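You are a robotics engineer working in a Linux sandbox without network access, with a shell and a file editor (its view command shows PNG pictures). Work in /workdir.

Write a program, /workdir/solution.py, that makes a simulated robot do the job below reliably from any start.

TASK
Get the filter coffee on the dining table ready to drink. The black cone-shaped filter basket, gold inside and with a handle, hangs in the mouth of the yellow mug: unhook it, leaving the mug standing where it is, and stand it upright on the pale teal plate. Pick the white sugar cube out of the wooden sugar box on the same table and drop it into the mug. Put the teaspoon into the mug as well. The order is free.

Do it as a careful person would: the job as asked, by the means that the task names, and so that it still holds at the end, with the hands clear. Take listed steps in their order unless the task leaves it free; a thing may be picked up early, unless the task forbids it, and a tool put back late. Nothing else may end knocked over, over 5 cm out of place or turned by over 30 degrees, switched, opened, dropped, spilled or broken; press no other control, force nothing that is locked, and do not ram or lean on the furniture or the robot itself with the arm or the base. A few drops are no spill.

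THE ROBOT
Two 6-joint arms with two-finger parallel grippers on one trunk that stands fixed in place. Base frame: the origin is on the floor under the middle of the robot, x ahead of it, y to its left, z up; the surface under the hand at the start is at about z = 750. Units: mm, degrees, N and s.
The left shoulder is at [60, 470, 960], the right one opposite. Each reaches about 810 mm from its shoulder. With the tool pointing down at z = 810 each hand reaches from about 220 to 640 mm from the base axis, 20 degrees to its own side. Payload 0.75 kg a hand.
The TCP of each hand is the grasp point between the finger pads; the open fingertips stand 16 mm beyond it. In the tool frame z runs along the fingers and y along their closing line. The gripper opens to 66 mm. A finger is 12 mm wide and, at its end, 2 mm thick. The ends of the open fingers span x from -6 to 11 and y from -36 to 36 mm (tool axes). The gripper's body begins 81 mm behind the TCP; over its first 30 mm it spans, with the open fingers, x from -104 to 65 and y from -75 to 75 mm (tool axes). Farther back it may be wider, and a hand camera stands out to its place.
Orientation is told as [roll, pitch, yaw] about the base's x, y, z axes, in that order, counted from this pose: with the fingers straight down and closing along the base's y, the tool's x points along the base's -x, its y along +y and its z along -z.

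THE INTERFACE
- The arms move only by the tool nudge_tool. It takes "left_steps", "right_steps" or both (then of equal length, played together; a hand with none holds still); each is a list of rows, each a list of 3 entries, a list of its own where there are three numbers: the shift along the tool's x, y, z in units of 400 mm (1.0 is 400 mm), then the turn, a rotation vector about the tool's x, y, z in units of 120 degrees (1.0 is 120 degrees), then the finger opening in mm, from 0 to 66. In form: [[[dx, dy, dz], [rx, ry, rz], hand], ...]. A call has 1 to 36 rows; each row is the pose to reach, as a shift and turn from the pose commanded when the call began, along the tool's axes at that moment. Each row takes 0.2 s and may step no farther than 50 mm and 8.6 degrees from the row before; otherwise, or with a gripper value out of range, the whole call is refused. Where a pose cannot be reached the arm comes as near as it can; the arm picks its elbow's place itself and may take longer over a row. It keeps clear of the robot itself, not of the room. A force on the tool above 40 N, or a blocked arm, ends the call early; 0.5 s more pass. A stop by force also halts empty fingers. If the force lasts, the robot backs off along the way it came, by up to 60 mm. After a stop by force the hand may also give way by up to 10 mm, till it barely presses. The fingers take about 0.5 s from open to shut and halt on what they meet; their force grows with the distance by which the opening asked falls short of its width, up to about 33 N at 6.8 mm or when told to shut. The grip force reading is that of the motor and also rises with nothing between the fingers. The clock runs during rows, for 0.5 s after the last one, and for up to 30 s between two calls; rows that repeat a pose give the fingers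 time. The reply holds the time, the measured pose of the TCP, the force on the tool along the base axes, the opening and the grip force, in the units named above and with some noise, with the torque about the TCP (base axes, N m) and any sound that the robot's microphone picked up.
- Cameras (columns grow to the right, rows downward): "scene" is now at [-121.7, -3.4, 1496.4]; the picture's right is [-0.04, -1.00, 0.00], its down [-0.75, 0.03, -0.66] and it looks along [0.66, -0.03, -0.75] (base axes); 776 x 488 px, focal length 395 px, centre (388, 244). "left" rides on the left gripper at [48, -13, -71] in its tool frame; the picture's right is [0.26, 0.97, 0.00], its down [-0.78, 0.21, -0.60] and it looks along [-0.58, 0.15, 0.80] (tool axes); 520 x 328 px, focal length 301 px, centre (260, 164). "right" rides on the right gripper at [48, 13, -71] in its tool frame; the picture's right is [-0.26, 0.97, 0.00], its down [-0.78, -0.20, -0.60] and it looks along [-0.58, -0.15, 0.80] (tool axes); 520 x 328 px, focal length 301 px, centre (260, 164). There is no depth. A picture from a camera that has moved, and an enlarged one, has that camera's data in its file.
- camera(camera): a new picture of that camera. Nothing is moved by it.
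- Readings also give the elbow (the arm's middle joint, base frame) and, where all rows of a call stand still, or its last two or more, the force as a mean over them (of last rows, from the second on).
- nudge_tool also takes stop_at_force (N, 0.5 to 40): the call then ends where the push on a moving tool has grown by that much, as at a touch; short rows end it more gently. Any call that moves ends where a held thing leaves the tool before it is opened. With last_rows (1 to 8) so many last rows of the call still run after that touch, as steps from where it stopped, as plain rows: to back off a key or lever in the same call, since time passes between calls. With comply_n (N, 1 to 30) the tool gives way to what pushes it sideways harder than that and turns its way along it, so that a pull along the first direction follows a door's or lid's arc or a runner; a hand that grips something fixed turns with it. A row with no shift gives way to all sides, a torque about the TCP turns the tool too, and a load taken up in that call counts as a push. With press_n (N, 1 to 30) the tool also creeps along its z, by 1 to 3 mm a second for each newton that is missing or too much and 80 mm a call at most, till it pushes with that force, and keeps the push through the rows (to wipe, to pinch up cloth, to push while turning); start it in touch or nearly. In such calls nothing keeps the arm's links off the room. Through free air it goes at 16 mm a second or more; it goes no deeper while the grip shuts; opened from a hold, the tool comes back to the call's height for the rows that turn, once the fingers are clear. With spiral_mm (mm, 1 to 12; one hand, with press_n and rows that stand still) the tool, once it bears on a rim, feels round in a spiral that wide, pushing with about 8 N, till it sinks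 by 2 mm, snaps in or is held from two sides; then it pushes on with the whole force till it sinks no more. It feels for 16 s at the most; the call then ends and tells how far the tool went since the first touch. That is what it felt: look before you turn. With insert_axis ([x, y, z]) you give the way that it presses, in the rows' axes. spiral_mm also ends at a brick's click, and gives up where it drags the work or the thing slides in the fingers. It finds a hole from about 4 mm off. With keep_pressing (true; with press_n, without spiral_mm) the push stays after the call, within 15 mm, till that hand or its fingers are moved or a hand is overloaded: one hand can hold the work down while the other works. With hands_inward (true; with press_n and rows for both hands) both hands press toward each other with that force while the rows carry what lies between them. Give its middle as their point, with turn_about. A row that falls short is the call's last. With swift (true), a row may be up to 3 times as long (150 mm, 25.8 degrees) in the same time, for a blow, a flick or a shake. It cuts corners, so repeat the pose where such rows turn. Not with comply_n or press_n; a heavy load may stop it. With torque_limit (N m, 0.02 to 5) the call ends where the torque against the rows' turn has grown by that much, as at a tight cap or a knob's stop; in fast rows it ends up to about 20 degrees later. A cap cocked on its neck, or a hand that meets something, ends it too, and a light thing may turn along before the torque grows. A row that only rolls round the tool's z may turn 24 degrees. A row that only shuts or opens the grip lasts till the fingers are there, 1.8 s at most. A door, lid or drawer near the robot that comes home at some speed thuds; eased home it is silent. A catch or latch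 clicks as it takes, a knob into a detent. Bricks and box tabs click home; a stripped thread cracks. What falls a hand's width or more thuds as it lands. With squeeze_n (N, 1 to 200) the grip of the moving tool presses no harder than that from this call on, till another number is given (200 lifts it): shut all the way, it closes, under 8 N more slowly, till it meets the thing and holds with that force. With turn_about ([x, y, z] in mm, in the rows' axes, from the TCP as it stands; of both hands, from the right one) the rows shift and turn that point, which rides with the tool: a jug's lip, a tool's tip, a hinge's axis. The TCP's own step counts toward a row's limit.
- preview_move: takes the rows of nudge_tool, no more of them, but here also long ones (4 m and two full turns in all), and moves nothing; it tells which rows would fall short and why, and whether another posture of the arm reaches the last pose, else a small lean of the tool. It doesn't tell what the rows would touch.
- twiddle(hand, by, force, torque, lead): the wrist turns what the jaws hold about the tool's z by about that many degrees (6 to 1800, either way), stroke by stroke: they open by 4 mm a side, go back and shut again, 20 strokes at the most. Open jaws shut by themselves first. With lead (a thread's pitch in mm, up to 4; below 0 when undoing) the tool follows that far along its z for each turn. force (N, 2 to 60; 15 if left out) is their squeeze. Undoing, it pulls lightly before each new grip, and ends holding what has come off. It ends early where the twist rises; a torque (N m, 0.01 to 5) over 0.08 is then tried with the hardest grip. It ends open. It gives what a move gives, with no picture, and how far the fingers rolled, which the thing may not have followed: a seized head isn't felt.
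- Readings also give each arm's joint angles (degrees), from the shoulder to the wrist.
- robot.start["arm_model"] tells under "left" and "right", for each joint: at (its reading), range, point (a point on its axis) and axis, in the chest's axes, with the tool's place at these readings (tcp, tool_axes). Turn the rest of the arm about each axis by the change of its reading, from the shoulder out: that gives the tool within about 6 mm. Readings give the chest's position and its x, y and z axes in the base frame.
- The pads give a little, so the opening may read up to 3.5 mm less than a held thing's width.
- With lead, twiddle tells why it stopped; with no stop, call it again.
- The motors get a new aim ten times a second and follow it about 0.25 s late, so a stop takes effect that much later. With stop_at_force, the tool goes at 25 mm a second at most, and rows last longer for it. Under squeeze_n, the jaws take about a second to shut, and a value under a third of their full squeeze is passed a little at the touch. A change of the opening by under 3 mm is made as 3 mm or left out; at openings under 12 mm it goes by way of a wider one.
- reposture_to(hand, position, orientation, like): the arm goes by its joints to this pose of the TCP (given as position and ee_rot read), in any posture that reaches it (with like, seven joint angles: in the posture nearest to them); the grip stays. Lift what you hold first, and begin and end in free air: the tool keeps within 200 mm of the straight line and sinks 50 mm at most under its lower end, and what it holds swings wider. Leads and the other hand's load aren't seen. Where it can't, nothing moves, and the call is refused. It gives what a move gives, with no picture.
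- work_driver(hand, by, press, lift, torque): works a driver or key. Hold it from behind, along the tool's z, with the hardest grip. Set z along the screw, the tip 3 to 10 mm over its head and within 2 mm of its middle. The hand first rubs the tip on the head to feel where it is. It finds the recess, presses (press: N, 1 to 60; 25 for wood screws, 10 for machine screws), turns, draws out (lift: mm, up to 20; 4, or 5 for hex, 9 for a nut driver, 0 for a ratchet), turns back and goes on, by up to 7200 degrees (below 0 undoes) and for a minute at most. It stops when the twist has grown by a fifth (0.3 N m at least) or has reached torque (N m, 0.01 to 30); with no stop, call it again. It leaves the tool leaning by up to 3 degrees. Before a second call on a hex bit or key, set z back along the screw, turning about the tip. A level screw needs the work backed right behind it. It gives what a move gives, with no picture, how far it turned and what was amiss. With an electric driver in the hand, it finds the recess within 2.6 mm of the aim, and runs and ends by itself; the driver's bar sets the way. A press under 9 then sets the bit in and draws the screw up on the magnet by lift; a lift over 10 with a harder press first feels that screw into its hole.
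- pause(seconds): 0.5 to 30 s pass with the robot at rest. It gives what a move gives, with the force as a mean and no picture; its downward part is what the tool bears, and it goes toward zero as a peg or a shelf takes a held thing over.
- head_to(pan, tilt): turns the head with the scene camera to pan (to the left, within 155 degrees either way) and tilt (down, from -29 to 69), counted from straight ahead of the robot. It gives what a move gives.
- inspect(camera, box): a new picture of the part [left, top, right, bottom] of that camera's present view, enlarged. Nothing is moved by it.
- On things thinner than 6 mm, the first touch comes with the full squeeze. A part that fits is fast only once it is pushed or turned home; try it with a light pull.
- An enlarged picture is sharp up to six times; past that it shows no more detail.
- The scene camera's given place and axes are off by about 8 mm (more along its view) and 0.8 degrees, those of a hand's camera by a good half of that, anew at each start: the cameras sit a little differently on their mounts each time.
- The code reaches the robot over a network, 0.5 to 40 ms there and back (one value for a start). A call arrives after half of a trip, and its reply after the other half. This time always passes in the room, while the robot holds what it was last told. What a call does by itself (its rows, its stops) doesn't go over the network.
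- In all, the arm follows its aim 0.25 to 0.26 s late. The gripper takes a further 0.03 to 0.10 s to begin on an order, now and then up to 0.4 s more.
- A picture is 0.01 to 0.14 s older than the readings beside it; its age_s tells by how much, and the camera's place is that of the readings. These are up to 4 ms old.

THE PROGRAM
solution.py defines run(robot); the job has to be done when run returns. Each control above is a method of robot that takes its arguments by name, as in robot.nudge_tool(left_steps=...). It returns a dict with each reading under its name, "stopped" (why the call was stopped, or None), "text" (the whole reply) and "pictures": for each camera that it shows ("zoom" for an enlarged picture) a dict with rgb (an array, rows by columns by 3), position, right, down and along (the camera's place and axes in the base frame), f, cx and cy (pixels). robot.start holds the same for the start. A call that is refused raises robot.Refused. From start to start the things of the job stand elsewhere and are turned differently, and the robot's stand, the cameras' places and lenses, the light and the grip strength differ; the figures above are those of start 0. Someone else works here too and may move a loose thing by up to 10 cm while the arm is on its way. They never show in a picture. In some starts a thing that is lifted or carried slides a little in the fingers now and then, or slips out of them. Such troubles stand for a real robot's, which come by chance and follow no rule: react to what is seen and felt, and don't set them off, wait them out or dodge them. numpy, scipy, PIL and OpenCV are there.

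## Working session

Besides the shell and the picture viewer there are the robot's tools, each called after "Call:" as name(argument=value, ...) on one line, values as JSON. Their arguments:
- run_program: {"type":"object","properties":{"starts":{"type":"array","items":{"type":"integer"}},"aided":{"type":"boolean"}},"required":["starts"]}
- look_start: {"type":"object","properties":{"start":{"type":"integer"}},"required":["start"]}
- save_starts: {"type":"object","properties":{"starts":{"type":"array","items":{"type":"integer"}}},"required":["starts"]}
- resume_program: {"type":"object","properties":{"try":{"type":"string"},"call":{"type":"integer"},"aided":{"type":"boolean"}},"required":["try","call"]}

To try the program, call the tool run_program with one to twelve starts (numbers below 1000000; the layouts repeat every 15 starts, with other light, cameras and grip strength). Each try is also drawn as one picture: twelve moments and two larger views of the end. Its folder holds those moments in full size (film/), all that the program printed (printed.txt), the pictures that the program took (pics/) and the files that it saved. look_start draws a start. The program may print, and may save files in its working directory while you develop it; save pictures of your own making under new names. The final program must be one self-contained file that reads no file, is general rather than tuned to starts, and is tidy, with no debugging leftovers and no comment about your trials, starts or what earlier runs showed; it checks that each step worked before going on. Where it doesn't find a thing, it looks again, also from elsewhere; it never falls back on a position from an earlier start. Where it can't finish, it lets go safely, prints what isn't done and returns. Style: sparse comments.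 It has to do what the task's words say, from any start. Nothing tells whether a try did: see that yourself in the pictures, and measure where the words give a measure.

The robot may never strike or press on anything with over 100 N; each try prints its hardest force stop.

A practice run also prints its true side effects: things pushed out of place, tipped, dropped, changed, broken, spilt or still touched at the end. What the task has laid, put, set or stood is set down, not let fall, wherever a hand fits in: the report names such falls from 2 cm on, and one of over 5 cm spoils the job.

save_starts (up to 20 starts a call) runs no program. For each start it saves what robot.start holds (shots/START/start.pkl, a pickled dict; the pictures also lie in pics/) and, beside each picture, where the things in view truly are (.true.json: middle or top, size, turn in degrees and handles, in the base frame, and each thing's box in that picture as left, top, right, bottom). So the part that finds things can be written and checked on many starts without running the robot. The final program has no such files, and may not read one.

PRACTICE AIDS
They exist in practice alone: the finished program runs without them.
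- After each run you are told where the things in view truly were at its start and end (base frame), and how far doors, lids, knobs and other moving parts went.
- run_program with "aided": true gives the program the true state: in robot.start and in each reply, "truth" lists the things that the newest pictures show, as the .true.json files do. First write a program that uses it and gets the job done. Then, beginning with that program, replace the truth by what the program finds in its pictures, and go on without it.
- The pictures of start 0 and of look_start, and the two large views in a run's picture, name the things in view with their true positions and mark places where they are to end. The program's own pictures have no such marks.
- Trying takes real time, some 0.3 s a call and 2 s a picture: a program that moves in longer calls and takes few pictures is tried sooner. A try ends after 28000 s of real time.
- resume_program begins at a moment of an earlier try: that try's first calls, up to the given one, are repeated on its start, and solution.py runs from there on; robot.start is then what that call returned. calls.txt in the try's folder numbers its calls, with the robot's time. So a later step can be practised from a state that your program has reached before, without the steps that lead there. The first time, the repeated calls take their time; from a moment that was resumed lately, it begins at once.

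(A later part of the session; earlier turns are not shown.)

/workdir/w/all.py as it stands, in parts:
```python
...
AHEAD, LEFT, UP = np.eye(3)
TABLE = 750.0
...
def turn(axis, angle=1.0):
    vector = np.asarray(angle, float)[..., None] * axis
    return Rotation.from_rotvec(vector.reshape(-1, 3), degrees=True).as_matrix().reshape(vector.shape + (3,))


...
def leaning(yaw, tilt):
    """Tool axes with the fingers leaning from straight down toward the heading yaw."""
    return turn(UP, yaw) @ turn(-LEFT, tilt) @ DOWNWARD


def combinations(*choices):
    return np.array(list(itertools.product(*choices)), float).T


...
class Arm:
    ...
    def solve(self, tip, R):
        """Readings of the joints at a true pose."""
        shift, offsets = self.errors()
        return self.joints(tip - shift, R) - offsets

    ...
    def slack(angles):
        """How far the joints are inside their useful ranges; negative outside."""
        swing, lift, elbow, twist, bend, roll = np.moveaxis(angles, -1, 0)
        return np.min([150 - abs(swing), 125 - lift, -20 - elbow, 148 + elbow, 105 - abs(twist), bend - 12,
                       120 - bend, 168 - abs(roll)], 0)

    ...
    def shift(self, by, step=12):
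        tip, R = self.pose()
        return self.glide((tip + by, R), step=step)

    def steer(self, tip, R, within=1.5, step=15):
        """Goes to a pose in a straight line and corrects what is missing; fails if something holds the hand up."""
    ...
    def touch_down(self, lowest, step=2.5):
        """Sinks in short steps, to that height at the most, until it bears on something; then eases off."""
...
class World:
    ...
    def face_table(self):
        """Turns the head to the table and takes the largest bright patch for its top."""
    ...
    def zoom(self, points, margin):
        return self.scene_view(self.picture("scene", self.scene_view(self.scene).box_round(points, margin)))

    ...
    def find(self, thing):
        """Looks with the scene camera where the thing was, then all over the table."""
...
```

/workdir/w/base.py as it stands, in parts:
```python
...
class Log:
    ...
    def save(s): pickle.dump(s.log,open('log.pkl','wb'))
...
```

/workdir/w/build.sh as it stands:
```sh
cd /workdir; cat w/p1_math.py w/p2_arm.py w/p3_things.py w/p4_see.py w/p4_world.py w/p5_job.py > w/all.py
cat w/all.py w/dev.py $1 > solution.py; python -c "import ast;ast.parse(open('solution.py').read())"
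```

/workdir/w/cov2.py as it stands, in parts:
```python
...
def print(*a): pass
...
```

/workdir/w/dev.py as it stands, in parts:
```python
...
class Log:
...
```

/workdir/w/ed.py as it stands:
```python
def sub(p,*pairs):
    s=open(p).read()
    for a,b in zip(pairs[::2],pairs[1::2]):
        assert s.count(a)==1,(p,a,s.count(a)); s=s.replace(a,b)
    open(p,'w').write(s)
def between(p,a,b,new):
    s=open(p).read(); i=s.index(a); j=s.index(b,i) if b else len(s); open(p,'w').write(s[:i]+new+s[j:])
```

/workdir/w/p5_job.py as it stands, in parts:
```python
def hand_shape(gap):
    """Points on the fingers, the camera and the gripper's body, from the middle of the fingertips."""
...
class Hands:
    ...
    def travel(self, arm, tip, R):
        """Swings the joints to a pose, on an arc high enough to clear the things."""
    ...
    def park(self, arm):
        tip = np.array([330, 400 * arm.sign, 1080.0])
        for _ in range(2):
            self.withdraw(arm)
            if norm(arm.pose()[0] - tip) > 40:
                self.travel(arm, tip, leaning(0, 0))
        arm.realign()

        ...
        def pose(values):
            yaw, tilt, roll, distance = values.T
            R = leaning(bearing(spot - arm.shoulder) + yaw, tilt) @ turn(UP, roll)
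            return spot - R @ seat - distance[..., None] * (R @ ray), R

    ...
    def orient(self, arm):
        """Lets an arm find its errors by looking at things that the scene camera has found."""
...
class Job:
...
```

Call:
run_program(starts=[100,101,102,103,104,105,106,107,108,109,110,111])

```text
start 100: the program ran to its end; ended at 141 s after 109 calls; force stops 0; side effects: none; picture: runs/019_start100/film.png
truly, at the start (base frame, mm): filter basket middle [574.0, -30.0, 882.0], turned 0.0 degrees; teal plate middle [418.0, 157.0, 758.0], turned -87.0 degrees; sugar cube middle [640.0, 140.0, 762.0], turned 0.0 degrees; yellow mug middle [575.0, -30.0, 796.0], turned 0.0 degrees; teaspoon middle [490.0, -180.0, 753.0], turned 90.0 degrees; wooden sugar box middle [655.0, 140.0, 777.0], turned 0.0 degrees
truly, at the end (base frame, mm): filter basket middle [421.0, 136.0, 796.0], turned -57.0 degrees; teal plate middle [418.0, 157.0, 758.0], turned -87.0 degrees; sugar cube middle [582.0, -33.0, 764.0], turned -43.0 degrees; yellow mug middle [575.0, -30.0, 796.0], turned 0.0 degrees; teaspoon middle [562.0, -38.0, 808.0], turned 94.0 degrees
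! mouth [np.int64(1515), np.int64(888), np.int64(554)]
Done.
cpu 16

start 101: the program ran to its end; ended at 246 s after 187 calls; force stops 0; side effects: none; picture: runs/019_start101/film.png
truly, at the start (base frame, mm): filter basket middle [574.0, 20.0, 882.0], turned 0.0 degrees; teal plate middle [426.0, 305.0, 758.0], turned -89.0 degrees; sugar cube middle [640.0, 190.0, 762.0], turned 0.0 degrees; yellow mug middle [575.0, 20.0, 796.0], turned 0.0 degrees; teaspoon middle [490.0, -130.0, 753.0], turned 90.0 degrees
truly, at the end (base frame, mm): filter basket middle [433.0, 319.0, 796.0], turned 60.0 degrees; teal plate middle [426.0, 305.0, 758.0], turned -89.0 degrees; sugar cube middle [726.0, 230.0, 762.0], turned 5.0 degrees; yellow mug middle [575.0, 20.0, 796.0], turned 0.0 degrees; teaspoon middle [560.0, 29.0, 809.0], turned -53.0 degrees
! mouth [np.int64(1883), np.int64(1182), np.int64(487)]
Not done: sugar cube into the mug
cpu 27

start 102: the program ran to its end; ended at 176 s after 136 calls; force stops 0; side effects: none; picture: runs/019_start102/film.png
truly, at the start (base frame, mm): filter basket middle [524.0, -30.0, 882.0], turned 0.0 degrees; teal plate middle [348.0, 175.0, 758.0], turned 68.0 degrees; sugar cube middle [590.0, 140.0, 762.0], turned 0.0 degrees; yellow mug middle [525.0, -30.0, 796.0], turned 0.0 degrees; teaspoon middle [440.0, -180.0, 753.0], turned 90.0 degrees
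truly, at the end (base frame, mm): filter basket middle [357.0, 151.0, 796.0], turned -49.0 degrees; teal plate middle [348.0, 175.0, 758.0], turned 68.0 degrees; sugar cube middle [521.0, -30.0, 762.0], turned -28.0 degrees; yellow mug middle [525.0, -30.0, 796.0], turned 0.0 degrees; teaspoon middle [503.0, -29.0, 808.0], turned -25.0 degrees
  #90 !! stopped in row 6 (right hand): the held thing left the tool; the commanded pose is now the measured one []
! mouth [np.int64(0), np.int64(0), np.int64(0)]
! mouth [np.int64(1540), np.int64(980), np.int64(212)]
Done.
cpu 20

start 103: the program ran to its end; ended at 140 s after 107 calls; force stops 0; side effects: none; picture: runs/019_start103/film.png
truly, at the start (base frame, mm): filter basket middle [474.0, -30.0, 882.0], turned 0.0 degrees; teal plate middle [318.0, 245.0, 758.0], turned 82.0 degrees; sugar cube middle [540.0, 140.0, 762.0], turned 0.0 degrees; yellow mug middle [475.0, -30.0, 796.0], turned 0.0 degrees; teaspoon middle [390.0, -180.0, 753.0], turned 90.0 degrees; wooden sugar box middle [555.0, 140.0, 777.0], turned 0.0 degrees
truly, at the end (base frame, mm): filter basket middle [334.0, 266.0, 796.0], turned 60.0 degrees; teal plate middle [318.0, 245.0, 758.0], turned 82.0 degrees; sugar cube middle [470.0, -16.0, 764.0], turned -167.0 degrees; yellow mug middle [475.0, -30.0, 796.0], turned 0.0 degrees; teaspoon middle [460.0, -23.0, 808.0], turned -79.0 degrees
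! mouth [np.int64(1114), np.int64(687), np.int64(432)]
Done.
cpu 16

start 104: the program ran to its end; ended at 135 s after 107 calls; force stops 0; side effects: none; picture: runs/019_start104/film.png
truly, at the start (base frame, mm): filter basket middle [524.0, 20.0, 882.0], turned 0.0 degrees; teal plate middle [341.0, 232.0, 758.0], turned -94.0 degrees; sugar cube middle [590.0, 190.0, 762.0], turned 0.0 degrees; yellow mug middle [525.0, 20.0, 796.0], turned 0.0 degrees; teaspoon middle [440.0, -130.0, 753.0], turned 90.0 degrees
truly, at the end (base frame, mm): filter basket middle [353.0, 237.0, 796.0], turned 30.0 degrees; teal plate middle [341.0, 232.0, 758.0], turned -94.0 degrees; yellow mug middle [525.0, 20.0, 796.0], turned 0.0 degrees; teaspoon middle [514.0, 13.0, 808.0], turned 143.0 degrees
! mouth [np.int64(1653), np.int64(1273), np.int64(933)]
Done.
cpu 16

start 105: the program ran to its end; ended at 140 s after 108 calls; force stops 0; side effects: none; picture: runs/019_start105/film.png
truly, at the start (base frame, mm): filter basket middle [474.0, -30.0, 882.0], turned 0.0 degrees; teal plate middle [328.0, 269.0, 758.0], turned -30.0 degrees; sugar cube middle [540.0, 140.0, 762.0], turned 0.0 degrees; yellow mug middle [475.0, -30.0, 796.0], turned 0.0 degrees; teaspoon middle [390.0, -180.0, 753.0], turned 90.0 degrees; wooden sugar box middle [555.0, 140.0, 777.0], turned 0.0 degrees
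truly, at the end (base frame, mm): filter basket middle [337.0, 288.0, 796.0], turned 69.0 degrees; teal plate middle [328.0, 269.0, 758.0], turned -30.0 degrees; yellow mug middle [475.0, -30.0, 796.0], turned 0.0 degrees; teaspoon middle [460.0, -23.0, 808.0], turned -76.0 degrees
! mouth [np.int64(1211), np.int64(738), np.int64(459)]
Done.
cpu 16

start 106: the program ran to its end; ended at 150 s after 118 calls; force stops 0; side effects: none; picture: runs/019_start106/film.png
truly, at the start (base frame, mm): filter basket middle [524.0, -30.0, 882.0], turned 0.0 degrees; teal plate middle [399.0, 262.0, 758.0], turned 176.0 degrees; sugar cube middle [590.0, 140.0, 762.0], turned 0.0 degrees; yellow mug middle [525.0, -30.0, 796.0], turned 0.0 degrees; teaspoon middle [440.0, -180.0, 753.0], turned 90.0 degrees; wooden sugar box middle [605.0, 140.0, 777.0], turned 0.0 degrees
truly, at the end (base frame, mm): filter basket middle [418.0, 251.0, 796.0], turned -23.0 degrees; teal plate middle [399.0, 262.0, 758.0], turned 176.0 degrees; sugar cube middle [530.0, -28.0, 762.0], turned -69.0 degrees; yellow mug middle [525.0, -30.0, 796.0], turned 0.0 degrees; teaspoon middle [518.0, -32.0, 809.0], turned -170.0 degrees
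! mouth [np.int64(2924), np.int64(2444), np.int64(1571)]
Done.
cpu 17

start 107: the program ran to its end; ended at 137 s after 104 calls; force stops 0; side effects: none; picture: runs/019_start107/film.png
truly, at the start (base frame, mm): filter basket middle [524.0, -30.0, 882.0], turned 0.0 degrees; teal plate middle [350.0, 278.0, 758.0], turned -105.0 degrees; sugar cube middle [590.0, 140.0, 762.0], turned 0.0 degrees; yellow mug middle [525.0, -30.0, 796.0], turned 0.0 degrees; teaspoon middle [440.0, -180.0, 753.0], turned 90.0 degrees; wooden sugar box middle [605.0, 140.0, 777.0], turned 0.0 degrees
truly, at the end (base frame, mm): filter basket middle [368.0, 268.0, 796.0], turned -22.0 degrees; teal plate middle [350.0, 278.0, 758.0], turned -105.0 degrees; yellow mug middle [525.0, -30.0, 796.0], turned 0.0 degrees; teaspoon middle [514.0, -23.0, 809.0], turned -94.0 degrees
! mouth [np.int64(1381), np.int64(894), np.int64(548)]
Done.
cpu 16

start 108: the program ran to its end; ended at 154 s after 118 calls; force stops 0; side effects: none; picture: runs/019_start108/film.png
truly, at the start (base frame, mm): filter basket middle [524.0, 20.0, 882.0], turned 0.0 degrees; teal plate middle [340.0, 212.0, 758.0], turned 174.0 degrees; sugar cube middle [590.0, 190.0, 762.0], turned 0.0 degrees; yellow mug middle [525.0, 20.0, 796.0], turned 0.0 degrees; teaspoon middle [440.0, -130.0, 753.0], turned 90.0 degrees
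truly, at the end (base frame, mm): filter basket middle [351.0, 203.0, 796.0], turned -31.0 degrees; teal plate middle [340.0, 212.0, 758.0], turned 174.0 degrees; sugar cube middle [526.0, 37.0, 762.0], turned 49.0 degrees; yellow mug middle [525.0, 20.0, 796.0], turned 0.0 degrees; teaspoon middle [517.0, 22.0, 809.0], turned -152.0 degrees
! mouth [np.int64(2768), np.int64(2287), np.int64(1705)]
Done.
cpu 17

start 109: the program ran to its end; ended at 141 s after 111 calls; force stops 0; side effects: none; picture: runs/019_start109/film.png
truly, at the start (base frame, mm): filter basket middle [524.0, -30.0, 882.0], turned 0.0 degrees; teal plate middle [383.0, 158.0, 758.0], turned -88.0 degrees; sugar cube middle [590.0, 140.0, 762.0], turned 0.0 degrees; yellow mug middle [525.0, -30.0, 796.0], turned 0.0 degrees; teaspoon middle [440.0, -180.0, 753.0], turned 90.0 degrees; wooden sugar box middle [605.0, 140.0, 777.0], turned 0.0 degrees
truly, at the end (base frame, mm): filter basket middle [399.0, 167.0, 796.0], turned 46.0 degrees; teal plate middle [383.0, 158.0, 758.0], turned -88.0 degrees; sugar cube middle [520.0, -21.0, 762.0], turned 36.0 degrees; yellow mug middle [525.0, -30.0, 796.0], turned 0.0 degrees; teaspoon middle [518.0, -30.0, 809.0], turned -169.0 degrees
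! mouth [np.int64(3065), np.int64(2405), np.int64(1685)]
Done.
cpu 15

start 110: the program ran to its end; ended at 131 s after 102 calls; force stops 0; side effects: none; picture: runs/019_start110/film.png
truly, at the start (base frame, mm): filter basket middle [524.0, -30.0, 882.0], turned 0.0 degrees; teal plate middle [365.0, 266.0, 758.0], turned -75.0 degrees; sugar cube middle [590.0, 140.0, 762.0], turned 0.0 degrees; yellow mug middle [525.0, -30.0, 796.0], turned 0.0 degrees; teaspoon middle [440.0, -180.0, 753.0], turned 90.0 degrees; wooden sugar box middle [605.0, 140.0, 777.0], turned 0.0 degrees
truly, at the end (base frame, mm): filter basket middle [370.0, 273.0, 796.0], turned 59.0 degrees; teal plate middle [365.0, 266.0, 758.0], turned -75.0 degrees; yellow mug middle [525.0, -30.0, 796.0], turned 0.0 degrees; teaspoon middle [517.0, -27.0, 808.0], turned -174.0 degrees
! mouth [np.int64(2726), np.int64(2275), np.int64(1659)]
Done.
cpu 15

start 111: the program ran to its end; ended at 158 s after 124 calls; force stops 0; side effects: none; picture: runs/019_start111/film.png
truly, at the start (base frame, mm): filter basket middle [474.0, -80.0, 882.0], turned 0.0 degrees; teal plate middle [313.0, 134.0, 758.0], turned -30.0 degrees; sugar cube middle [540.0, 90.0, 762.0], turned 0.0 degrees; yellow mug middle [475.0, -80.0, 796.0], turned 0.0 degrees; teaspoon middle [390.0, -230.0, 753.0], turned 90.0 degrees; wooden sugar box middle [555.0, 90.0, 777.0], turned 0.0 degrees
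truly, at the end (base frame, mm): filter basket middle [321.0, 156.0, 796.0], turned 61.0 degrees; teal plate middle [313.0, 134.0, 758.0], turned -30.0 degrees; sugar cube middle [478.0, -79.0, 762.0], turned -55.0 degrees; yellow mug middle [475.0, -80.0, 796.0], turned 0.0 degrees; teaspoon middle [458.0, -73.0, 809.0], turned -83.0 degrees
! mouth [np.int64(1190), np.int64(706), np.int64(425)]
Done.
cpu 17
```

```bash
cd /workdir; grep -h "^touch" runs/019_*/trace.txt | sort | cut -c1-150; grep -n "cube" runs/019_start101/trace.txt | cut -c1-190 | head -70
```

```text
touch move_spoon -0.0 [3.9 3.7 3.3 4.1]
touch move_spoon -0.7 [6.8 3.3 5.5]
touch move_spoon -1.0 [2.7 3.4 4.7 1.5 3.7]
touch move_spoon -1.2 [7.4 2.5 2.4 3.9]
touch move_spoon -1.6 [3.9 1.8 3.  5.3 2.5]
touch move_spoon -2.0 [3.9 3.8 4.8 1.6 2.9]
touch move_spoon -2.0 [4.5 3.2 4.1 5.1]
touch move_spoon -2.2 [7.3 3.2 2.6 4.2]
touch move_spoon -2.4 [3.1 4.4 3.5 2.9 3.4]
touch move_spoon -2.5 [4.9 3.6 1.1 1.2 3.9 2.9]
touch move_spoon -6.1 [3.3 0.2 4.6 4.9 1.6 6.5]
touch move_spoon 10.6 [ 2.8  3.   1.5  1.2 -0.  -0.1]
touch move_spoon 10.7 [-0.   2.5  1.9  2.6  1.4 -0.   0.1]
touch move_spoon 11.3 [-0.5  1.7  2.4  2.2  1.7  0.1  0.1]
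touch move_spoon 12.6 [ 3.   1.6  1.4 -0.   0.2]
touch move_spoon 13.0 [1.4 3.3 0.8 0.1]
touch move_spoon 13.0 [1.8 1.4 0.2 0.1]
touch move_spoon 13.2 [0.6 3.8 1.5 0.2 0.1]
touch move_spoon 13.5 [2.4 1.9 0.3 0.1]
touch move_spoon 13.7 [ 0.1  3.1  0.  -0. ]
touch move_spoon 13.7 [ 2.2  1.9  0.4 -0. ]
touch move_spoon 13.8 [ 3.8  0.3 -0. ]
touch move_spoon 14.2 [-0.7  3.1  1.5 -0.1  0.1]
touch move_spoon 9.2 [5.7 0.1 0. ]
touch move_spoon 9.8 [2.2 3.  2.1 2.3 0.1 0.1]
touch stand_basket 17.5 [ 2.8  2.4  2.9  2.   1.8  0.4 -0. ]
touch stand_basket 18.0 [1.5 1.  4.4 0.8 4.4 0.8 0.5]
touch stand_basket 18.8 [2.8 2.4 2.8 2.1 0.3 0.8]
touch stand_basket 19.2 [2.2 2.5 2.  3.9 2.3 0.6 0.1]
touch stand_basket 19.2 [2.2 3.2 2.6 2.4 2.1 1.  0.2 0.2]
touch stand_basket 19.5 [3.1 2.3 3.2 2.7 2.4 0.6 0.1]
touch stand_basket 20.0 [ 2.8  2.9  3.   1.2 -0.1  0.2]
touch stand_basket 20.5 [ 2.9  3.   1.9  2.9  2.2  0.5 -0.1]
touch stand_basket 20.7 [2.7 2.1 2.4 3.  1.4 0.2 0.3]
touch stand_basket 21.5 [ 2.7  2.   2.9  1.8  1.8 -0.   0.2]
touch stand_basket 21.9 [2.3 2.4 2.3 0.7 0.1]
touch stand_basket 22.1 [2.7 2.7 3.7 1.4 0.1 0.2]
75:     SEE 54 scene cube ok sc 0.55 seen 1.00 bo 0.91 sur 0 [640.5 190.1 755.7  -0.    0.    1.6] [ 2.9  1.7 -5.  -0.7 -0.4 -0.4]
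76:cube plan left 0.13811196975027099 [ 2.7 24.1 -1.4 30.7 -1.1  0.2  4.2]
77:cube plan right 54.651301061463705 [271.9  11.   -0.5  34.   -0.2  -0.    4.6]
80:     SEE 56 left cube ok sc 0.54 seen 1.00 bo 0.94 sur 0 [640.2 190.  755.8  -0.    0.    1.6] [-0.1  0.5  0.1 -4.3 -0.3 -0. ]
83:     SEE 58 left cube ok sc 0.55 seen 1.00 bo 0.95 sur 0 [640.  189.7 755.8  -0.    0.    1.6] [ 0.2  0.5 -0.1 -4.3 -0.3 -0. ]
86:     SEE 60 left cube ok sc 0.23 seen 0.64 bo 0.84 sur 1780 [697.9 196.2 755.8  -0.   -0.    3.7] [ 0.2  0.6 -0.2 -4.3 -0.3 -0. ]
95:     SEE 66 scene cube ok sc 0.53 seen 1.00 bo 0.90 sur 1 [699.2 196.5 755.7  -0.   -0.    3. ] [ 3.2  1.5 -4.4 -0.7 -0.4 -0.4]
96:cube plan left 0.24668199126044238 [ 6.4 44.4 -0.6 31.4 -0.5 -0.3  5. ]
97:cube plan right 54.67537036405099 [ 3.1  8.   4.  33.9 -0.5 -0.5  4.2]
100:     SEE 68 left cube ok sc 0.50 seen 1.00 bo 0.97 sur 1 [699.  196.4 755.8  -0.   -0.    3.1] [ 0.7  0.5 -0.9 -4.5 -0.3  0. ]
103:     SEE 70 left cube ok sc 0.49 seen 1.00 bo 0.94 sur 1 [698.7 196.4 755.8  -0.    0.    3.4] [ 1.1  0.3 -0.6 -4.7 -0.4  0. ]
106:     SEE 72 left cube ok sc 0.49 seen 1.00 bo 0.92 sur 1 [698.6 196.5 755.8  -0.    0.    3.6] [ 1.  -0.1 -0.2 -4.7 -0.4  0.1]
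117:     SEE 80 scene cube ok sc 0.51 seen 1.00 bo 0.91 sur 48 [706.9 201.4 755.6  -0.1  -0.    3.6] [ 2.8  0.8 -5.1 -0.7 -0.4 -0.3]
118:cube plan left 0.26290039479337507 [ 6.2 45.3  0.5 28.6  0.7 -0.   5.5]
119:cube plan right 54.67686273640279 [ 4.8 11.   3.9 34.  -0.2 -0.6  4.6]
122:     SEE 82 left cube ok sc 0.51 seen 1.00 bo 0.94 sur 1 [706.5 201.3 755.7  -0.    0.    3.7] [ 1.7  0.1 -0.8 -4.8 -0.4  0.1]
125:     SEE 84 left cube ok sc 0.48 seen 1.00 bo 0.90 sur 0 [706.5 201.3 755.7  -0.1   0.    3.9] [ 2.1 -0.  -0.8 -4.8 -0.4  0.1]
128:     SEE 86 left cube ok sc 0.48 seen 1.00 bo 0.89 sur 3 [707.2 201.3 755.7  -0.1   0.    4. ] [ 1.2  0.1 -0.6 -4.8 -0.4  0.1]
139:     SEE 94 scene cube ok sc 0.51 seen 1.00 bo 0.86 sur 23 [709.7 205.9 755.7  -0.1   0.    3.9] [ 2.6  1.5 -5.4 -0.7 -0.4 -0.4]
140:cube plan left 0.26344889366430113 [ 6.7 44.9 -0.  30.5 -0.3 -0.5  4.9]
141:cube plan right 54.673436782036774 [ 4.5  9.4  3.9 34.  -0.2 -0.5  4.6]
144:     SEE 96 left cube ok sc 0.50 seen 1.00 bo 0.95 sur 1 [709.8 206.  755.7  -0.1   0.    3.9] [ 3.3  2.2 -1.2 -4.8 -0.9  0.4]
147:     SEE 98 left cube ok sc 0.52 seen 1.00 bo 0.94 sur 1 [709.7 206.3 755.7  -0.1   0.    4.1] [ 3.2  1.6 -0.9 -4.9 -0.8  0.4]
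150:     SEE 100 left cube ok sc 0.51 seen 1.00 bo 0.94 sur 0 [709.5 206.5 755.7  -0.1   0.    4.1] [ 3.1  1.2 -0.5 -5.  -0.8  0.4]
161:     SEE 108 scene cube ok sc 0.52 seen 1.00 bo 0.88 sur 37 [715.4 210.9 755.6  -0.    0.    3.6] [ 2.5  1.2 -5.8 -0.7 -0.4 -0.4]
162:cube plan left 0.280031756084448 [ 7.8 47.  -0.8 29.9 -0.3 -0.3  5.9]
163:cube plan right 54.67353453701557 [ 3.9  7.6  4.  33.9 -0.3 -0.3  4.6]
166:     SEE 110 left cube ok sc 0.50 seen 1.00 bo 0.93 sur 1 [715.7 211.  755.6  -0.   -0.    4.3] [ 3.2  1.2 -0.4 -5.  -0.8  0.5]
169:     SEE 112 left cube ok sc 0.52 seen 1.00 bo 0.94 sur 1 [715.8 211.3 755.6  -0.    0.    4.8] [ 2.9  0.6 -0.4 -5.  -0.8  0.4]
180:     SEE 120 scene cube ok sc 0.54 seen 1.00 bo 0.90 sur 22 [719.2 214.6 755.6  -0.   -0.    4.9] [ 2.6  1.4 -5.9 -0.7 -0.4 -0.4]
181:cube plan left 0.28034001111873136 [ 7.6 47.1 -0.4 30.7 -0.2 -1.   5.5]
182:cube plan right 54.67644824881734 [ 6.1 12.7  3.6 33.2  0.2 -0.4  4.5]
185:     SEE 122 left cube ok sc 0.52 seen 1.00 bo 0.93 sur 2 [719.5 214.7 755.6  -0.   -0.    5. ] [ 3.3  1.7 -0.1 -5.  -1.   0.6]
188:     SEE 124 left cube ok sc 0.54 seen 1.00 bo 0.94 sur 1 [719.5 215.  755.6  -0.   -0.    5.2] [ 3.4  1.2 -0.1 -5.1 -1.   0.6]
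199:     SEE 132 scene cube ok sc 0.49 seen 1.00 bo 0.86 sur 25 [719.1 219.9 755.6  -0.    0.    4.4] [ 2.6  1.3 -6.1 -0.7 -0.4 -0.4]
200:cube plan left 0.28573074653522246 [ 9.4 46.9 -0.1 30.4  0.1  0.6  5.1]
201:cube plan right 54.672409829926536 [ 5.8  9.   4.2 33.4 -0.4  0.   4.4]
204:     SEE 134 left cube ok sc 0.50 seen 1.00 bo 0.95 sur 3 [720.1 220.2 755.5  -0.   -0.    5.2] [ 2.5  1.1  0.2 -5.1 -1.   0.6]
207:     SEE 136 left cube ok sc 0.54 seen 1.00 bo 0.96 sur 1 [719.9 220.4 755.6  -0.    0.    5.8] [ 3.   0.6  0.1 -5.2 -0.9  0.6]
218:     SEE 144 scene cube ok sc 0.56 seen 1.00 bo 0.90 sur 29 [723.4 224.7 755.6  -0.    0.    7.5] [ 2.7  0.9 -6.4 -0.7 -0.5 -0.4]
219:cube plan left 0.2925851645531395 [ 9.6 47.  -0.3 30.2 -0.1 -0.4  5.6]
220:cube plan right 54.67912609114707 [ 8.  12.1  3.  33.9 -0.3 -1.   4.2]
223:     SEE 146 left cube ok sc 0.48 seen 1.00 bo 0.94 sur 2 [724.3 224.8 755.5  -0.1  -0.    7. ] [ 2.5  0.2  0.5 -5.3 -0.9  0.6]
226:     SEE 148 left cube ok sc 0.53 seen 1.00 bo 0.96 sur 1 [724.2 225.2 755.6  -0.1   0.    7.1] [ 2.7 -0.5  0.1 -5.3 -0.8  0.5]
279:Not done: sugar cube into the mug
```

View /workdir/runs/019_start101/film.png

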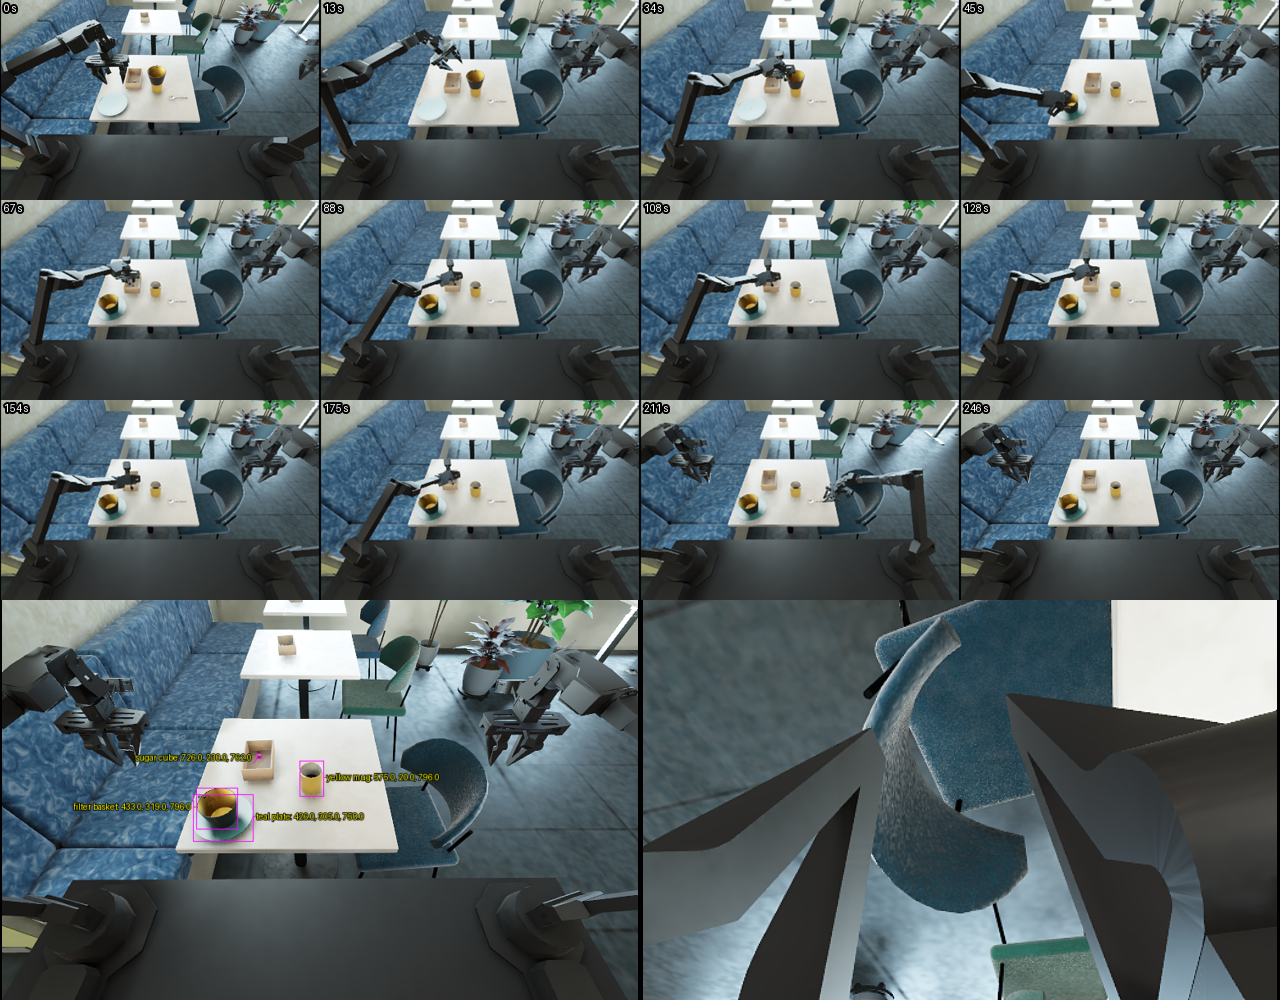

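```bash
cd /workdir; sed -n 72,160p runs/019_start101/trace.txt | cut -c1-190
```

```text
  #53 inspect scene None
     SEE 53 scene box ok sc 0.55 seen 1.00 bo 0.94 sur 1 [654.8 189.6 749.7  -0.    0.4   0.1] [ 2.9  1.6 -5.  -0.7 -0.4 -0.4]
  #54 inspect scene None
     SEE 54 scene cube ok sc 0.55 seen 1.00 bo 0.91 sur 0 [640.5 190.1 755.7  -0.    0.    1.6] [ 2.9  1.7 -5.  -0.7 -0.4 -0.4]
cube plan left 0.13811196975027099 [ 2.7 24.1 -1.4 30.7 -1.1  0.2  4.2]
cube plan right 54.651301061463705 [271.9  11.   -0.5  34.   -0.2  -0.    4.6]
  #55 t67.1 l 16 [585.7 182.7 843.7] [1.7, -25.9, -0.5] F [-13.9, 9.4, 2.5] gap 30.7 follow travel close_in
  #56 inspect left None
     SEE 56 left cube ok sc 0.54 seen 1.00 bo 0.94 sur 0 [640.2 190.  755.8  -0.    0.    1.6] [-0.1  0.5  0.1 -4.3 -0.3 -0. ]
  #57 t68.5 l 4 [615.7 180.4 812.5] [2.4, -26.0, -1.1] F [-21.0, 12.8, 2.4] gap 30.7 follow glide steer
  #58 inspect left None
     SEE 58 left cube ok sc 0.55 seen 1.00 bo 0.95 sur 0 [640.  189.7 755.8  -0.    0.    1.6] [ 0.2  0.5 -0.1 -4.3 -0.3 -0. ]
  #59 t69.9 l 4 [629.4 183.6 782.2] [2.6, -25.7, -1.1] F [-21.0, 12.2, 4.2] gap 30.7 follow glide steer
  #60 inspect left None
     SEE 60 left cube ok sc 0.23 seen 0.64 bo 0.84 sur 1780 [697.9 196.2 755.8  -0.   -0.    3.7] [ 0.2  0.6 -0.2 -4.3 -0.3 -0. ]
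  #61 t71.9 l 7 [606.4 185.4 842. ] [2.4, -26.1, -0.9] F [20.9, -11.6, -4.9] gap 30.7 follow glide shift
  #62 t73.4 l 5 [605.  186.7 885. ] [2.6, -25.8, -0.7] F [-2.2, 0.9, -9.4] gap 30.7 follow glide shift
  #63 t77.0 l 15 [ 334.1  406.  1080.5] [3.8, -0.8, -0.9] F [10.2, -4.9, 4.4] gap 30.7 follow travel park
  #64 inspect scene None
     SEE 64 scene mug ok sc 0.46 seen 1.00 bo 0.68 sur -2 [563.3  20.1 750.   -0.1  -0.2  12.2] [ 3.3  1.3 -4.3 -0.7 -0.3 -0.4]
  #65 inspect scene None
     SEE 65 scene box ok sc 0.55 seen 1.00 bo 0.94 sur 0 [654.4 189.6 749.7  -0.    0.5   0.1] [ 3.   1.2 -4.7 -0.7 -0.4 -0.4]
  #66 inspect scene None
     SEE 66 scene cube ok sc 0.53 seen 1.00 bo 0.90 sur 1 [699.2 196.5 755.7  -0.   -0.    3. ] [ 3.2  1.5 -4.4 -0.7 -0.4 -0.4]
cube plan left 0.24668199126044238 [ 6.4 44.4 -0.6 31.4 -0.5 -0.3  5. ]
cube plan right 54.67537036405099 [ 3.1  8.   4.  33.9 -0.5 -0.5  4.2]
  #67 t82.4 l 18 [619.7 173.8 823. ] [3.2, -46.4, 0.8] F [-13.0, 10.3, 4.5] gap 30.7 follow travel close_in
  #68 inspect left None
     SEE 68 left cube ok sc 0.50 seen 1.00 bo 0.97 sur 1 [699.  196.4 755.8  -0.   -0.    3.1] [ 0.7  0.5 -0.9 -4.5 -0.3  0. ]
  #69 t83.8 l 4 [659.3 175.2 805.2] [4.1, -47.0, 0.2] F [-18.8, 13.4, 4.4] gap 30.7 follow glide steer
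  #70 inspect left None
     SEE 70 left cube ok sc 0.49 seen 1.00 bo 0.94 sur 1 [698.7 196.4 755.8  -0.    0.    3.4] [ 1.1  0.3 -0.6 -4.7 -0.4  0. ]
  #71 t85.2 l 4 [682.1 179.3 784.3] [4.1, -46.6, 0.7] F [-21.1, 13.5, 5.3] gap 30.7 follow glide steer
  #72 inspect left None
     SEE 72 left cube ok sc 0.49 seen 1.00 bo 0.92 sur 1 [698.6 196.5 755.8  -0.    0.    3.6] [ 1.  -0.1 -0.2 -4.7 -0.4  0.1]
  #73 t86.5 l 3 [701.5 176.9 786. ] [3.4, -48.1, 1.3] F [-21.2, 12.8, 13.8] gap 30.7 follow glide steer
  #74 t87.6 l 3 [701.8 177.2 785.7] [2.9, -48.1, 2.0] F [-15.7, 7.3, 22.8] gap 30.7 follow glide steer
  #75 t89.7 l 8 [655.  178.8 824.5] [3.1, -47.7, 1.9] F [19.8, -12.8, -7.6] gap 30.7 follow glide shift
  #76 t91.2 l 5 [653.9 180.6 867.3] [3.4, -47.4, 2.0] F [1.2, 0.9, -8.2] gap 30.7 follow glide shift
  #77 t95.2 l 17 [ 332.9  406.  1080.8] [4.1, -1.1, -0.9] F [8.1, -4.1, 1.6] gap 30.7 follow travel park
  #78 inspect scene None
     SEE 78 scene mug ok sc 0.46 seen 1.00 bo 0.69 sur 1 [563.1  19.8 750.1  -0.1  -0.2  10. ] [ 3.7  0.8 -4.2 -0.7 -0.3 -0.3]
  #79 inspect scene None
     SEE 79 scene box ok sc 0.56 seen 1.00 bo 0.92 sur 81 [662.1 193.7 749.7  -0.    0.2   0.5] [ 2.9  0.8 -5.1 -0.7 -0.4 -0.3]
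  #80 inspect scene None
     SEE 80 scene cube ok sc 0.51 seen 1.00 bo 0.91 sur 48 [706.9 201.4 755.6  -0.1  -0.    3.6] [ 2.8  0.8 -5.1 -0.7 -0.4 -0.3]
cube plan left 0.26290039479337507 [ 6.2 45.3  0.5 28.6  0.7 -0.   5.5]
cube plan right 54.67686273640279 [ 4.8 11.   3.9 34.  -0.2 -0.6  4.6]
  #81 t100.7 l 18 [627.  175.1 822.7] [5.1, -47.5, -0.9] F [-9.0, 5.5, 5.1] gap 27.7 follow travel close_in
  #82 inspect left None
     SEE 82 left cube ok sc 0.51 seen 1.00 bo 0.94 sur 1 [706.5 201.3 755.7  -0.    0.    3.7] [ 1.7  0.1 -0.8 -4.8 -0.4  0.1]
  #83 t102.1 l 4 [666.3 179.  807.4] [5.9, -47.6, -1.4] F [-19.7, 13.0, 5.3] gap 27.7 follow glide steer
  #84 inspect left None
     SEE 84 left cube ok sc 0.48 seen 1.00 bo 0.90 sur 0 [706.5 201.3 755.7  -0.1   0.    3.9] [ 2.1 -0.  -0.8 -4.8 -0.4  0.1]
  #85 t103.5 l 4 [691.7 184.6 787.1] [6.3, -47.8, -1.2] F [-21.1, 13.9, 7.9] gap 27.7 follow glide steer
  #86 inspect left None
     SEE 86 left cube ok sc 0.48 seen 1.00 bo 0.89 sur 3 [707.2 201.3 755.7  -0.1   0.    4. ] [ 1.2  0.1 -0.6 -4.8 -0.4  0.1]
  #87 t104.7 l 3 [712.9 181.2 789.2] [4.6, -49.2, 0.3] F [-21.3, 12.6, 17.2] gap 27.7 follow glide steer
  #88 t105.8 l 3 [713.2 181.8 789.4] [4.4, -49.5, 0.8] F [15.1, -12.0, 20.7] gap 27.7 follow glide steer
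  #89 t107.9 l 8 [660.  187.  816.4] [6.1, -48.0, -0.6] F [20.0, -12.9, -7.4] gap 27.7 follow glide shift
  #90 t109.5 l 5 [658.8 187.4 859.2] [6.1, -47.8, -0.5] F [-0.9, 1.6, -8.1] gap 27.7 follow glide shift
  #91 t113.4 l 17 [ 333.4  406.4 1080.6] [4.2, -1.0, -0.7] F [12.0, -3.2, 5.5] gap 27.7 follow travel park
  #92 inspect scene None
     SEE 92 scene mug ok sc 0.47 seen 1.00 bo 0.72 sur -1 [563.3  19.8 750.1  -0.1  -0.3  10.7] [ 3.1  0.6 -4.9 -0.7 -0.4 -0.3]
  #93 inspect scene None
     SEE 93 scene box ok sc 0.56 seen 1.00 bo 0.93 sur 41 [664.9 198.4 749.6  -0.    0.3   1.1] [ 2.5  0.6 -5.4 -0.7 -0.4 -0.3]
  #94 inspect scene None
     SEE 94 scene cube ok sc 0.51 seen 1.00 bo 0.86 sur 23 [709.7 205.9 755.7  -0.1   0.    3.9] [ 2.6  1.5 -5.4 -0.7 -0.4 -0.4]
cube plan left 0.26344889366430113 [ 6.7 44.9 -0.  30.5 -0.3 -0.5  4.9]
cube plan right 54.673436782036774 [ 4.5  9.4  3.9 34.  -0.2 -0.5  4.6]
  #95 t119.0 l 18 [629.1 177.9 822.8] [4.5, -47.3, 0.6] F [-10.4, 7.5, 4.3] gap 30.7 follow travel close_in
  #96 inspect left None
     SEE 96 left cube ok sc 0.50 seen 1.00 bo 0.95 sur 1 [709.8 206.  755.7  -0.1   0.    3.9] [ 3.3  2.2 -1.2 -4.8 -0.9  0.4]
  #97 t120.4 l 4 [667.6 182.6 806. ] [5.3, -47.4, -0.1] F [-19.3, 11.9, 3.8] gap 30.7 follow glide steer
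  #98 inspect left None
     SEE 98 left cube ok sc 0.52 seen 1.00 bo 0.94 sur 1 [709.7 206.3 755.7  -0.1   0.    4.1] [ 3.2  1.6 -0.9 -4.9 -0.8  0.4]
  #99 t121.8 l 4 [691.8 188.7 785.3] [5.3, -46.9, 0.3] F [-22.0, 13.7, 6.4] gap 30.7 follow glide steer
  #100 inspect left None
     SEE 100 left cube ok sc 0.51 seen 1.00 bo 0.94 sur 0 [709.5 206.5 755.7  -0.1   0.    4.1] [ 3.1  1.2 -0.5 -5.  -0.8  0.4]
  #101 t123.0 l 3 [713.3 187.2 787.9] [4.6, -48.7, 1.3] F [-20.5, 11.9, 16.3] gap 30.7 follow glide steer
  #102 t124.2 l 3 [713.8 187.1 787.9] [4.3, -48.9, 1.5] F [-0.9, -1.4, 22.7] gap 30.7 follow glide steer
  #103 t126.3 l 8 [664.3 189.5 819.9] [5.2, -47.9, 0.6] F [20.6, -13.0, -7.2] gap 30.7 follow glide shift
  #104 t127.8 l 5 [662.5 190.8 862.8] [5.5, -47.8, 0.6] F [-1.7, 2.4, -8.1] gap 30.7 follow glide shift
  #105 t131.7 l 17 [ 331.4  406.3 1080.2] [4.7, -0.7, -0.6] F [11.4, -4.4, 5.3] gap 30.7 follow travel park
  #106 inspect scene None
     SEE 106 scene mug ok sc 0.46 seen 1.00 bo 0.72 sur -1 [563.5  19.6 750.2  -0.1  -0.4   8.4] [ 2.8  1.2 -5.5 -0.7 -0.4 -0.4]
  #107 inspect scene None
     SEE 107 scene box ok sc 0.55 seen 1.00 bo 0.92 sur 60 [670.9 202.5 749.6  -0.    0.4   1.7] [ 2.5  1.2 -5.9 -0.7 -0.4 -0.4]
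  #108 inspect scene None
```

```bash
cd /workdir; cat w/shape.py | head -50; echo ----; cat w/e3.py | head -40; ls runs/00[2-6]*
```

```text
import pickle,sys
exec(open('w/p1_math.py').read()); exec(open('w/p2_arm.py').read())
log=pickle.load(open('runs/009_start1/log.pkl','rb'))
class Rb: start=log[0][2]
a=Arm(Rb,'left',Belief()); ims=[]
for n,kw,r,tag in log[1:]:
    if n=='nudge_tool': a.note(r)
    if tag=='shape':
        c=r['pictures']['zoom']; im=cv2.imdecode(c['rgb'],1); im=(255*(im/255)**.6).astype(np.uint8)
        tip,R=a.read; C=np.c_[c['right'],c['down'],c['along']]
        d=abs((unit(tip-R[:,2]*80-c['position']))@R); ax=AHEAD if d[1]>d[0] else LEFT
        if min(d[:2])>.5 or d[2]>.4: ims.append(cv2.resize(im,(700,620))); continue
        s=2.8; u,v=np.meshgrid(np.arange(700),np.arange(620))
        off=25 if ax is AHEAD else 0
        P=tip+(((u-350)/s-off)[...,None]*ax+((v-590)/s)[...,None]*UP)@R.T
        q=(P-c['position'])@C; uv=([c['cx']-.5,c['cy']-.5]+c['f']*q[...,:2]/q[...,2:]).astype(np.float32)
        o=cv2.remap(im,uv,None,cv2.INTER_CUBIC)
        for k in range(-140,141,20):
            x=int(350+(k+off)*s); cv2.line(o,(x,0),(x,620),(255,255,0) if k==0 else (255,0,0),1); cv2.putText(o,str(k),(x+2,12),0,.4,(255,255,0))
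        for k in range(0,220,20):
            y=int(590-k*s); cv2.line(o,(0,y),(700,y),(255,0,0),1); cv2.putText(o,str(k),(2,y-2),0,.4,(255,255,0))
        ims.append(o)
cv2.imwrite('w/a.png',np.vstack([np.hstack(ims[:2]),np.hstack(ims[2:4])])[...,::-1]); cv2.imwrite('w/b.png',np.hstack(ims[4:])[...,::-1])
----

def run(robot):
    from numpy import array
    def show(t,r): builtins.print(t,r['left_position'],r['left_ee_rot'],r['left_joint angles'],r['stopped'],[x for x in r['text'].split('\n') if 'reach' in x or 'command' in x])
    w=World(robot); h=Hands(w); a=w.arms[0]; h.travel(a,array([560,400,1080.]),leaning(0,20)); h.travel(a,array([560,400,1080.]),leaning(0,0))
    show('start',robot.pause(seconds=.5))
    row=lambda x,ry=0:[[x/400,0,0],[0,ry/120,0],66]
    show('out',robot.nudge_tool(left_steps=[row(-20*k) for k in range(1,11)]))
    show('hold',robot.nudge_tool(left_steps=[row(0)]*2))
    show('back',robot.nudge_tool(left_steps=[row(20*k) for k in range(1,11)]))
    show('turn out',robot.nudge_tool(left_steps=[row(0,8*k) for k in range(1,12)]))
    show('hold',robot.nudge_tool(left_steps=[row(0)]*2))
    show('back',robot.nudge_tool(left_steps=[row(0,-8*k) for k in range(1,12)]))
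    show('repost',robot.reposture_to(hand='left',position=[330,400,1090],orientation=[0,0,0]))
    show('hold',robot.nudge_tool(left_steps=[row(0)]*2))
    show('repost',robot.reposture_to(hand='left',position=[330,400,1090],orientation=[0,0,0]))
runs/002_start0:
calls.txt
film.png
printed.txt
solution.py

runs/003_start0:
calls.txt
film.png
printed.txt
solution.py

runs/003_start1:
calls.txt
film.png
printed.txt
solution.py

runs/003_start6:
calls.txt
film.png
printed.txt
solution.py

runs/004_start0:
calls.txt
film.png
log.pkl
printed.txt
solution.py

runs/004_start1:
calls.txt
film.png
log.pkl
printed.txt
solution.py

runs/004_start6:
calls.txt
film.png
log.pkl
printed.txt
solution.py

runs/005_start1:
calls.txt
film.png
log.pkl
printed.txt
solution.py

runs/006_start0:
calls.txt
film.png
log.pkl
printed.txt
solution.py

runs/006_start10:
calls.txt
film.png
log.pkl
printed.txt
solution.py
```

```bash
cd /workdir; cat > w/e4.py <<'EOF'

def run(robot):
    robot=Log(robot); j=Job(robot); w=j.world; h=j.hands
    for a in j.arms: h.park(a)
    w.face_table()
    for t in w.things[:4]: w.find(t)
    a=j.arms[1]; h.orient(a); spot=w.mug.origin+[160,-170,0]; out=[]
    for roll in (0,20,40,-20,-40):
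      for tilt in (0,45,55,65,78):
        if tilt==0 and roll: continue
        R=leaning(20,tilt)@turn(UP,roll)
        pts=np.r_[hand_shape(30),combinations((85,),(-30,45),(-75,-110)).T]
        low=(pts@R.T)[:,2].min(); tip=spot+UP*(8-low)
        if a.slack(a.solve(tip,R))<0: builtins.print('skip',roll,tilt,a.solve(tip,R)); continue
        a.opening=30.; h.travel(a,tip+UP*40,R); a.steer(tip,R,within=3)
        ok=a.touch_down(TABLE-10,step=3); p,Q=a.pose(); down=-UP@Q
        builtins.print(roll,tilt,ok,'support',round(p[2]-TABLE,1),'model',round((hand_shape(30)@down).max(),1),down.round(3).tolist()); out.append([*down,p[2]-TABLE])
        if (roll,tilt) in ((0,55),(0,78),(40,65)): w.zoom(np.array([p,p-200*Q[:,2]]),60)
        a.shift(UP*40)
    h.park(a); np.save('support.npy',out); robot.save()
EOF
sh w/build.sh w/e4.py
```

```text
(no output)
```

Call:
run_program(starts=[0], aided=true)

```text
start 0: the program ran to its end; ended at 18 s after 15 calls; force stops 0; side effects: none; picture: runs/020_start0/film.png
truly, at the start (base frame, mm): filter basket middle [474.0, -30.0, 882.0], turned 0.0 degrees; teal plate middle [328.0, 269.0, 758.0], turned -30.0 degrees; sugar cube middle [540.0, 140.0, 762.0], turned 0.0 degrees; yellow mug middle [475.0, -30.0, 796.0], turned 0.0 degrees; teaspoon middle [390.0, -180.0, 753.0], turned 90.0 degrees; wooden sugar box middle [555.0, 140.0, 777.0], turned 0.0 degrees
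truly, at the end (base frame, mm): filter basket middle [474.0, -30.0, 882.0], turned 0.0 degrees; teal plate middle [328.0, 269.0, 758.0], turned -30.0 degrees; sugar cube middle [540.0, 140.0, 762.0], turned 0.0 degrees; yellow mug middle [475.0, -30.0, 796.0], turned 0.0 degrees; teaspoon middle [390.0, -180.0, 753.0], turned 90.0 degrees
skip 0 0 [25.7  1.1 -0.  -1.5 94.5  6.6]
skip 0 45 [ 27.4  30.5 -71.4 -50.6   9.8  55.1]
skip 0 55 [  27.8   32.7  -78.7 -152.3   15.6  156.9]
skip 0 65 [  28.1   33.2  -83.7 -165.8   29.5  170.3]
skip 0 78 [  28.3   31.4  -86.9 -170.4   47.3  174.9]
skip 20 45 [ 27.3  31.  -71.6 -48.1  10.   72.6]
skip 20 55 [  27.6   33.3  -78.9 -151.8   15.3  176.3]
skip 20 65 [  28.    33.8  -83.9 -165.7   29.1 -169.8]
skip 20 78 [  28.2   32.1  -87.2 -170.5   46.9 -165.1]
skip 40 45 [ 27.2  31.  -71.7 -48.5   9.8  92.9]
skip 40 55 [  27.5   32.6  -78.8 -153.5   15.7 -162.1]
skip 40 65 [  27.9   33.1  -83.8 -166.3   29.7 -149.2]
skip 40 78 [  28.1   31.2  -87.  -170.7   47.5 -144.9]
skip -20 45 [ 27.5  31.4 -71.6 -46.4  10.4  31. ]
skip -20 55 [  27.9   33.8  -78.9 -149.8   14.9  134.4]
skip -20 65 [  28.2   34.5  -84.  -164.9   28.6  149.5]
skip -20 78 [  28.5   32.9  -87.4 -170.    46.3  154.5]
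skip -40 45 [ 27.6  31.3 -71.6 -47.8  10.3  12.4]
skip -40 55 [  28.    33.7  -78.9 -149.8   15.1  114.5]
skip -40 65 [  28.3   34.3  -84.  -164.8   28.8  129.5]
skip -40 78 [  28.6   32.6  -87.3 -169.9   46.5  134.5]
```

```bash
cd /workdir; python - <<'EOF'
import sys; sys.path.insert(0,'w')
from ed import *
sub('w/e4.py','w.mug.origin+[160,-170,0]','w.mug.origin+[105,-115,0]','R=leaning(20,tilt)@turn(UP,roll)','R=leaning(85 if tilt else 30,tilt)@turn(UP,roll)','(0,45,55,65,78)','(0,40,48,56,66,78)')
EOF
sh w/build.sh w/e4.py
```

```text
(no output)
```

Call:
run_program(starts=[0], aided=true)

```text
start 0: the program ran to its end; ended at 432 s after 412 calls; force stops 0; side effects: none; picture: runs/021_start0/film.png
truly, at the start (base frame, mm): filter basket middle [474.0, -30.0, 882.0], turned 0.0 degrees; teal plate middle [328.0, 269.0, 758.0], turned -30.0 degrees; sugar cube middle [540.0, 140.0, 762.0], turned 0.0 degrees; yellow mug middle [475.0, -30.0, 796.0], turned 0.0 degrees; teaspoon middle [390.0, -180.0, 753.0], turned 90.0 degrees; wooden sugar box middle [555.0, 140.0, 777.0], turned 0.0 degrees
truly, at the end (base frame, mm): filter basket middle [474.0, -30.0, 882.0], turned 0.0 degrees; teal plate middle [328.0, 269.0, 758.0], turned -30.0 degrees; sugar cube middle [540.0, 140.0, 762.0], turned 0.0 degrees; yellow mug middle [475.0, -30.0, 796.0], turned 0.0 degrees; teaspoon middle [390.0, -180.0, 753.0], turned 90.0 degrees
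skip 0 0 [32.6  1.2 -0.  -1.7 94.5  3.5]
0 40 True support 4.7 model 3.4 [0.646, 0.008, 0.763]
0 48 True support 5.3 model 3.8 [0.749, 0.004, 0.662]
0 56 True support 6.1 model 4.3 [0.834, 0.006, 0.552]
0 66 True support 17.8 model 18.2 [0.917, -0.009, 0.4]
0 78 True support 41.2 model 39.5 [0.98, -0.008, 0.199]
20 40 True support 8.3 model 6.7 [0.604, -0.215, 0.767]
20 48 True support 9.6 model 8.0 [0.704, -0.258, 0.661]
20 56 True support 10.5 model 8.8 [0.785, -0.281, 0.553]
20 66 True support 11.1 model 21.7 [0.863, -0.308, 0.399]
20 78 True support 32.5 model 42.7 [0.916, -0.344, 0.205]
40 40 True support 11.0 model 9.6 [0.499, -0.412, 0.762]
40 48 True support 12.4 model 11.1 [0.573, -0.477, 0.666]
40 56 True support 13.7 model 12.4 [0.64, -0.53, 0.556]
40 66 True support 16.6 model 19.0 [0.704, -0.585, 0.402]
40 78 True support 38.5 model 41.0 [0.754, -0.626, 0.199]
-20 40 True support 8.7 model 7.0 [0.601, 0.229, 0.766]
-20 48 True support 9.3 model 7.8 [0.708, 0.244, 0.663]
-20 56 True support 10.6 model 8.8 [0.782, 0.282, 0.555]
-20 66 True support 18.5 model 22.1 [0.866, 0.306, 0.396]
-20 78 True support 41.7 model 43.4 [0.92, 0.338, 0.198]
-40 40 True support 10.7 model 9.5 [0.497, 0.407, 0.766]
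-40 48 True support 12.4 model 11.1 [0.576, 0.474, 0.666]
-40 56 True support 13.8 model 12.4 [0.644, 0.529, 0.552]
-40 66 True support 16.2 model 18.8 [0.707, 0.582, 0.402]
-40 78 True support 37.2 model 39.8 [0.762, 0.615, 0.205]
```

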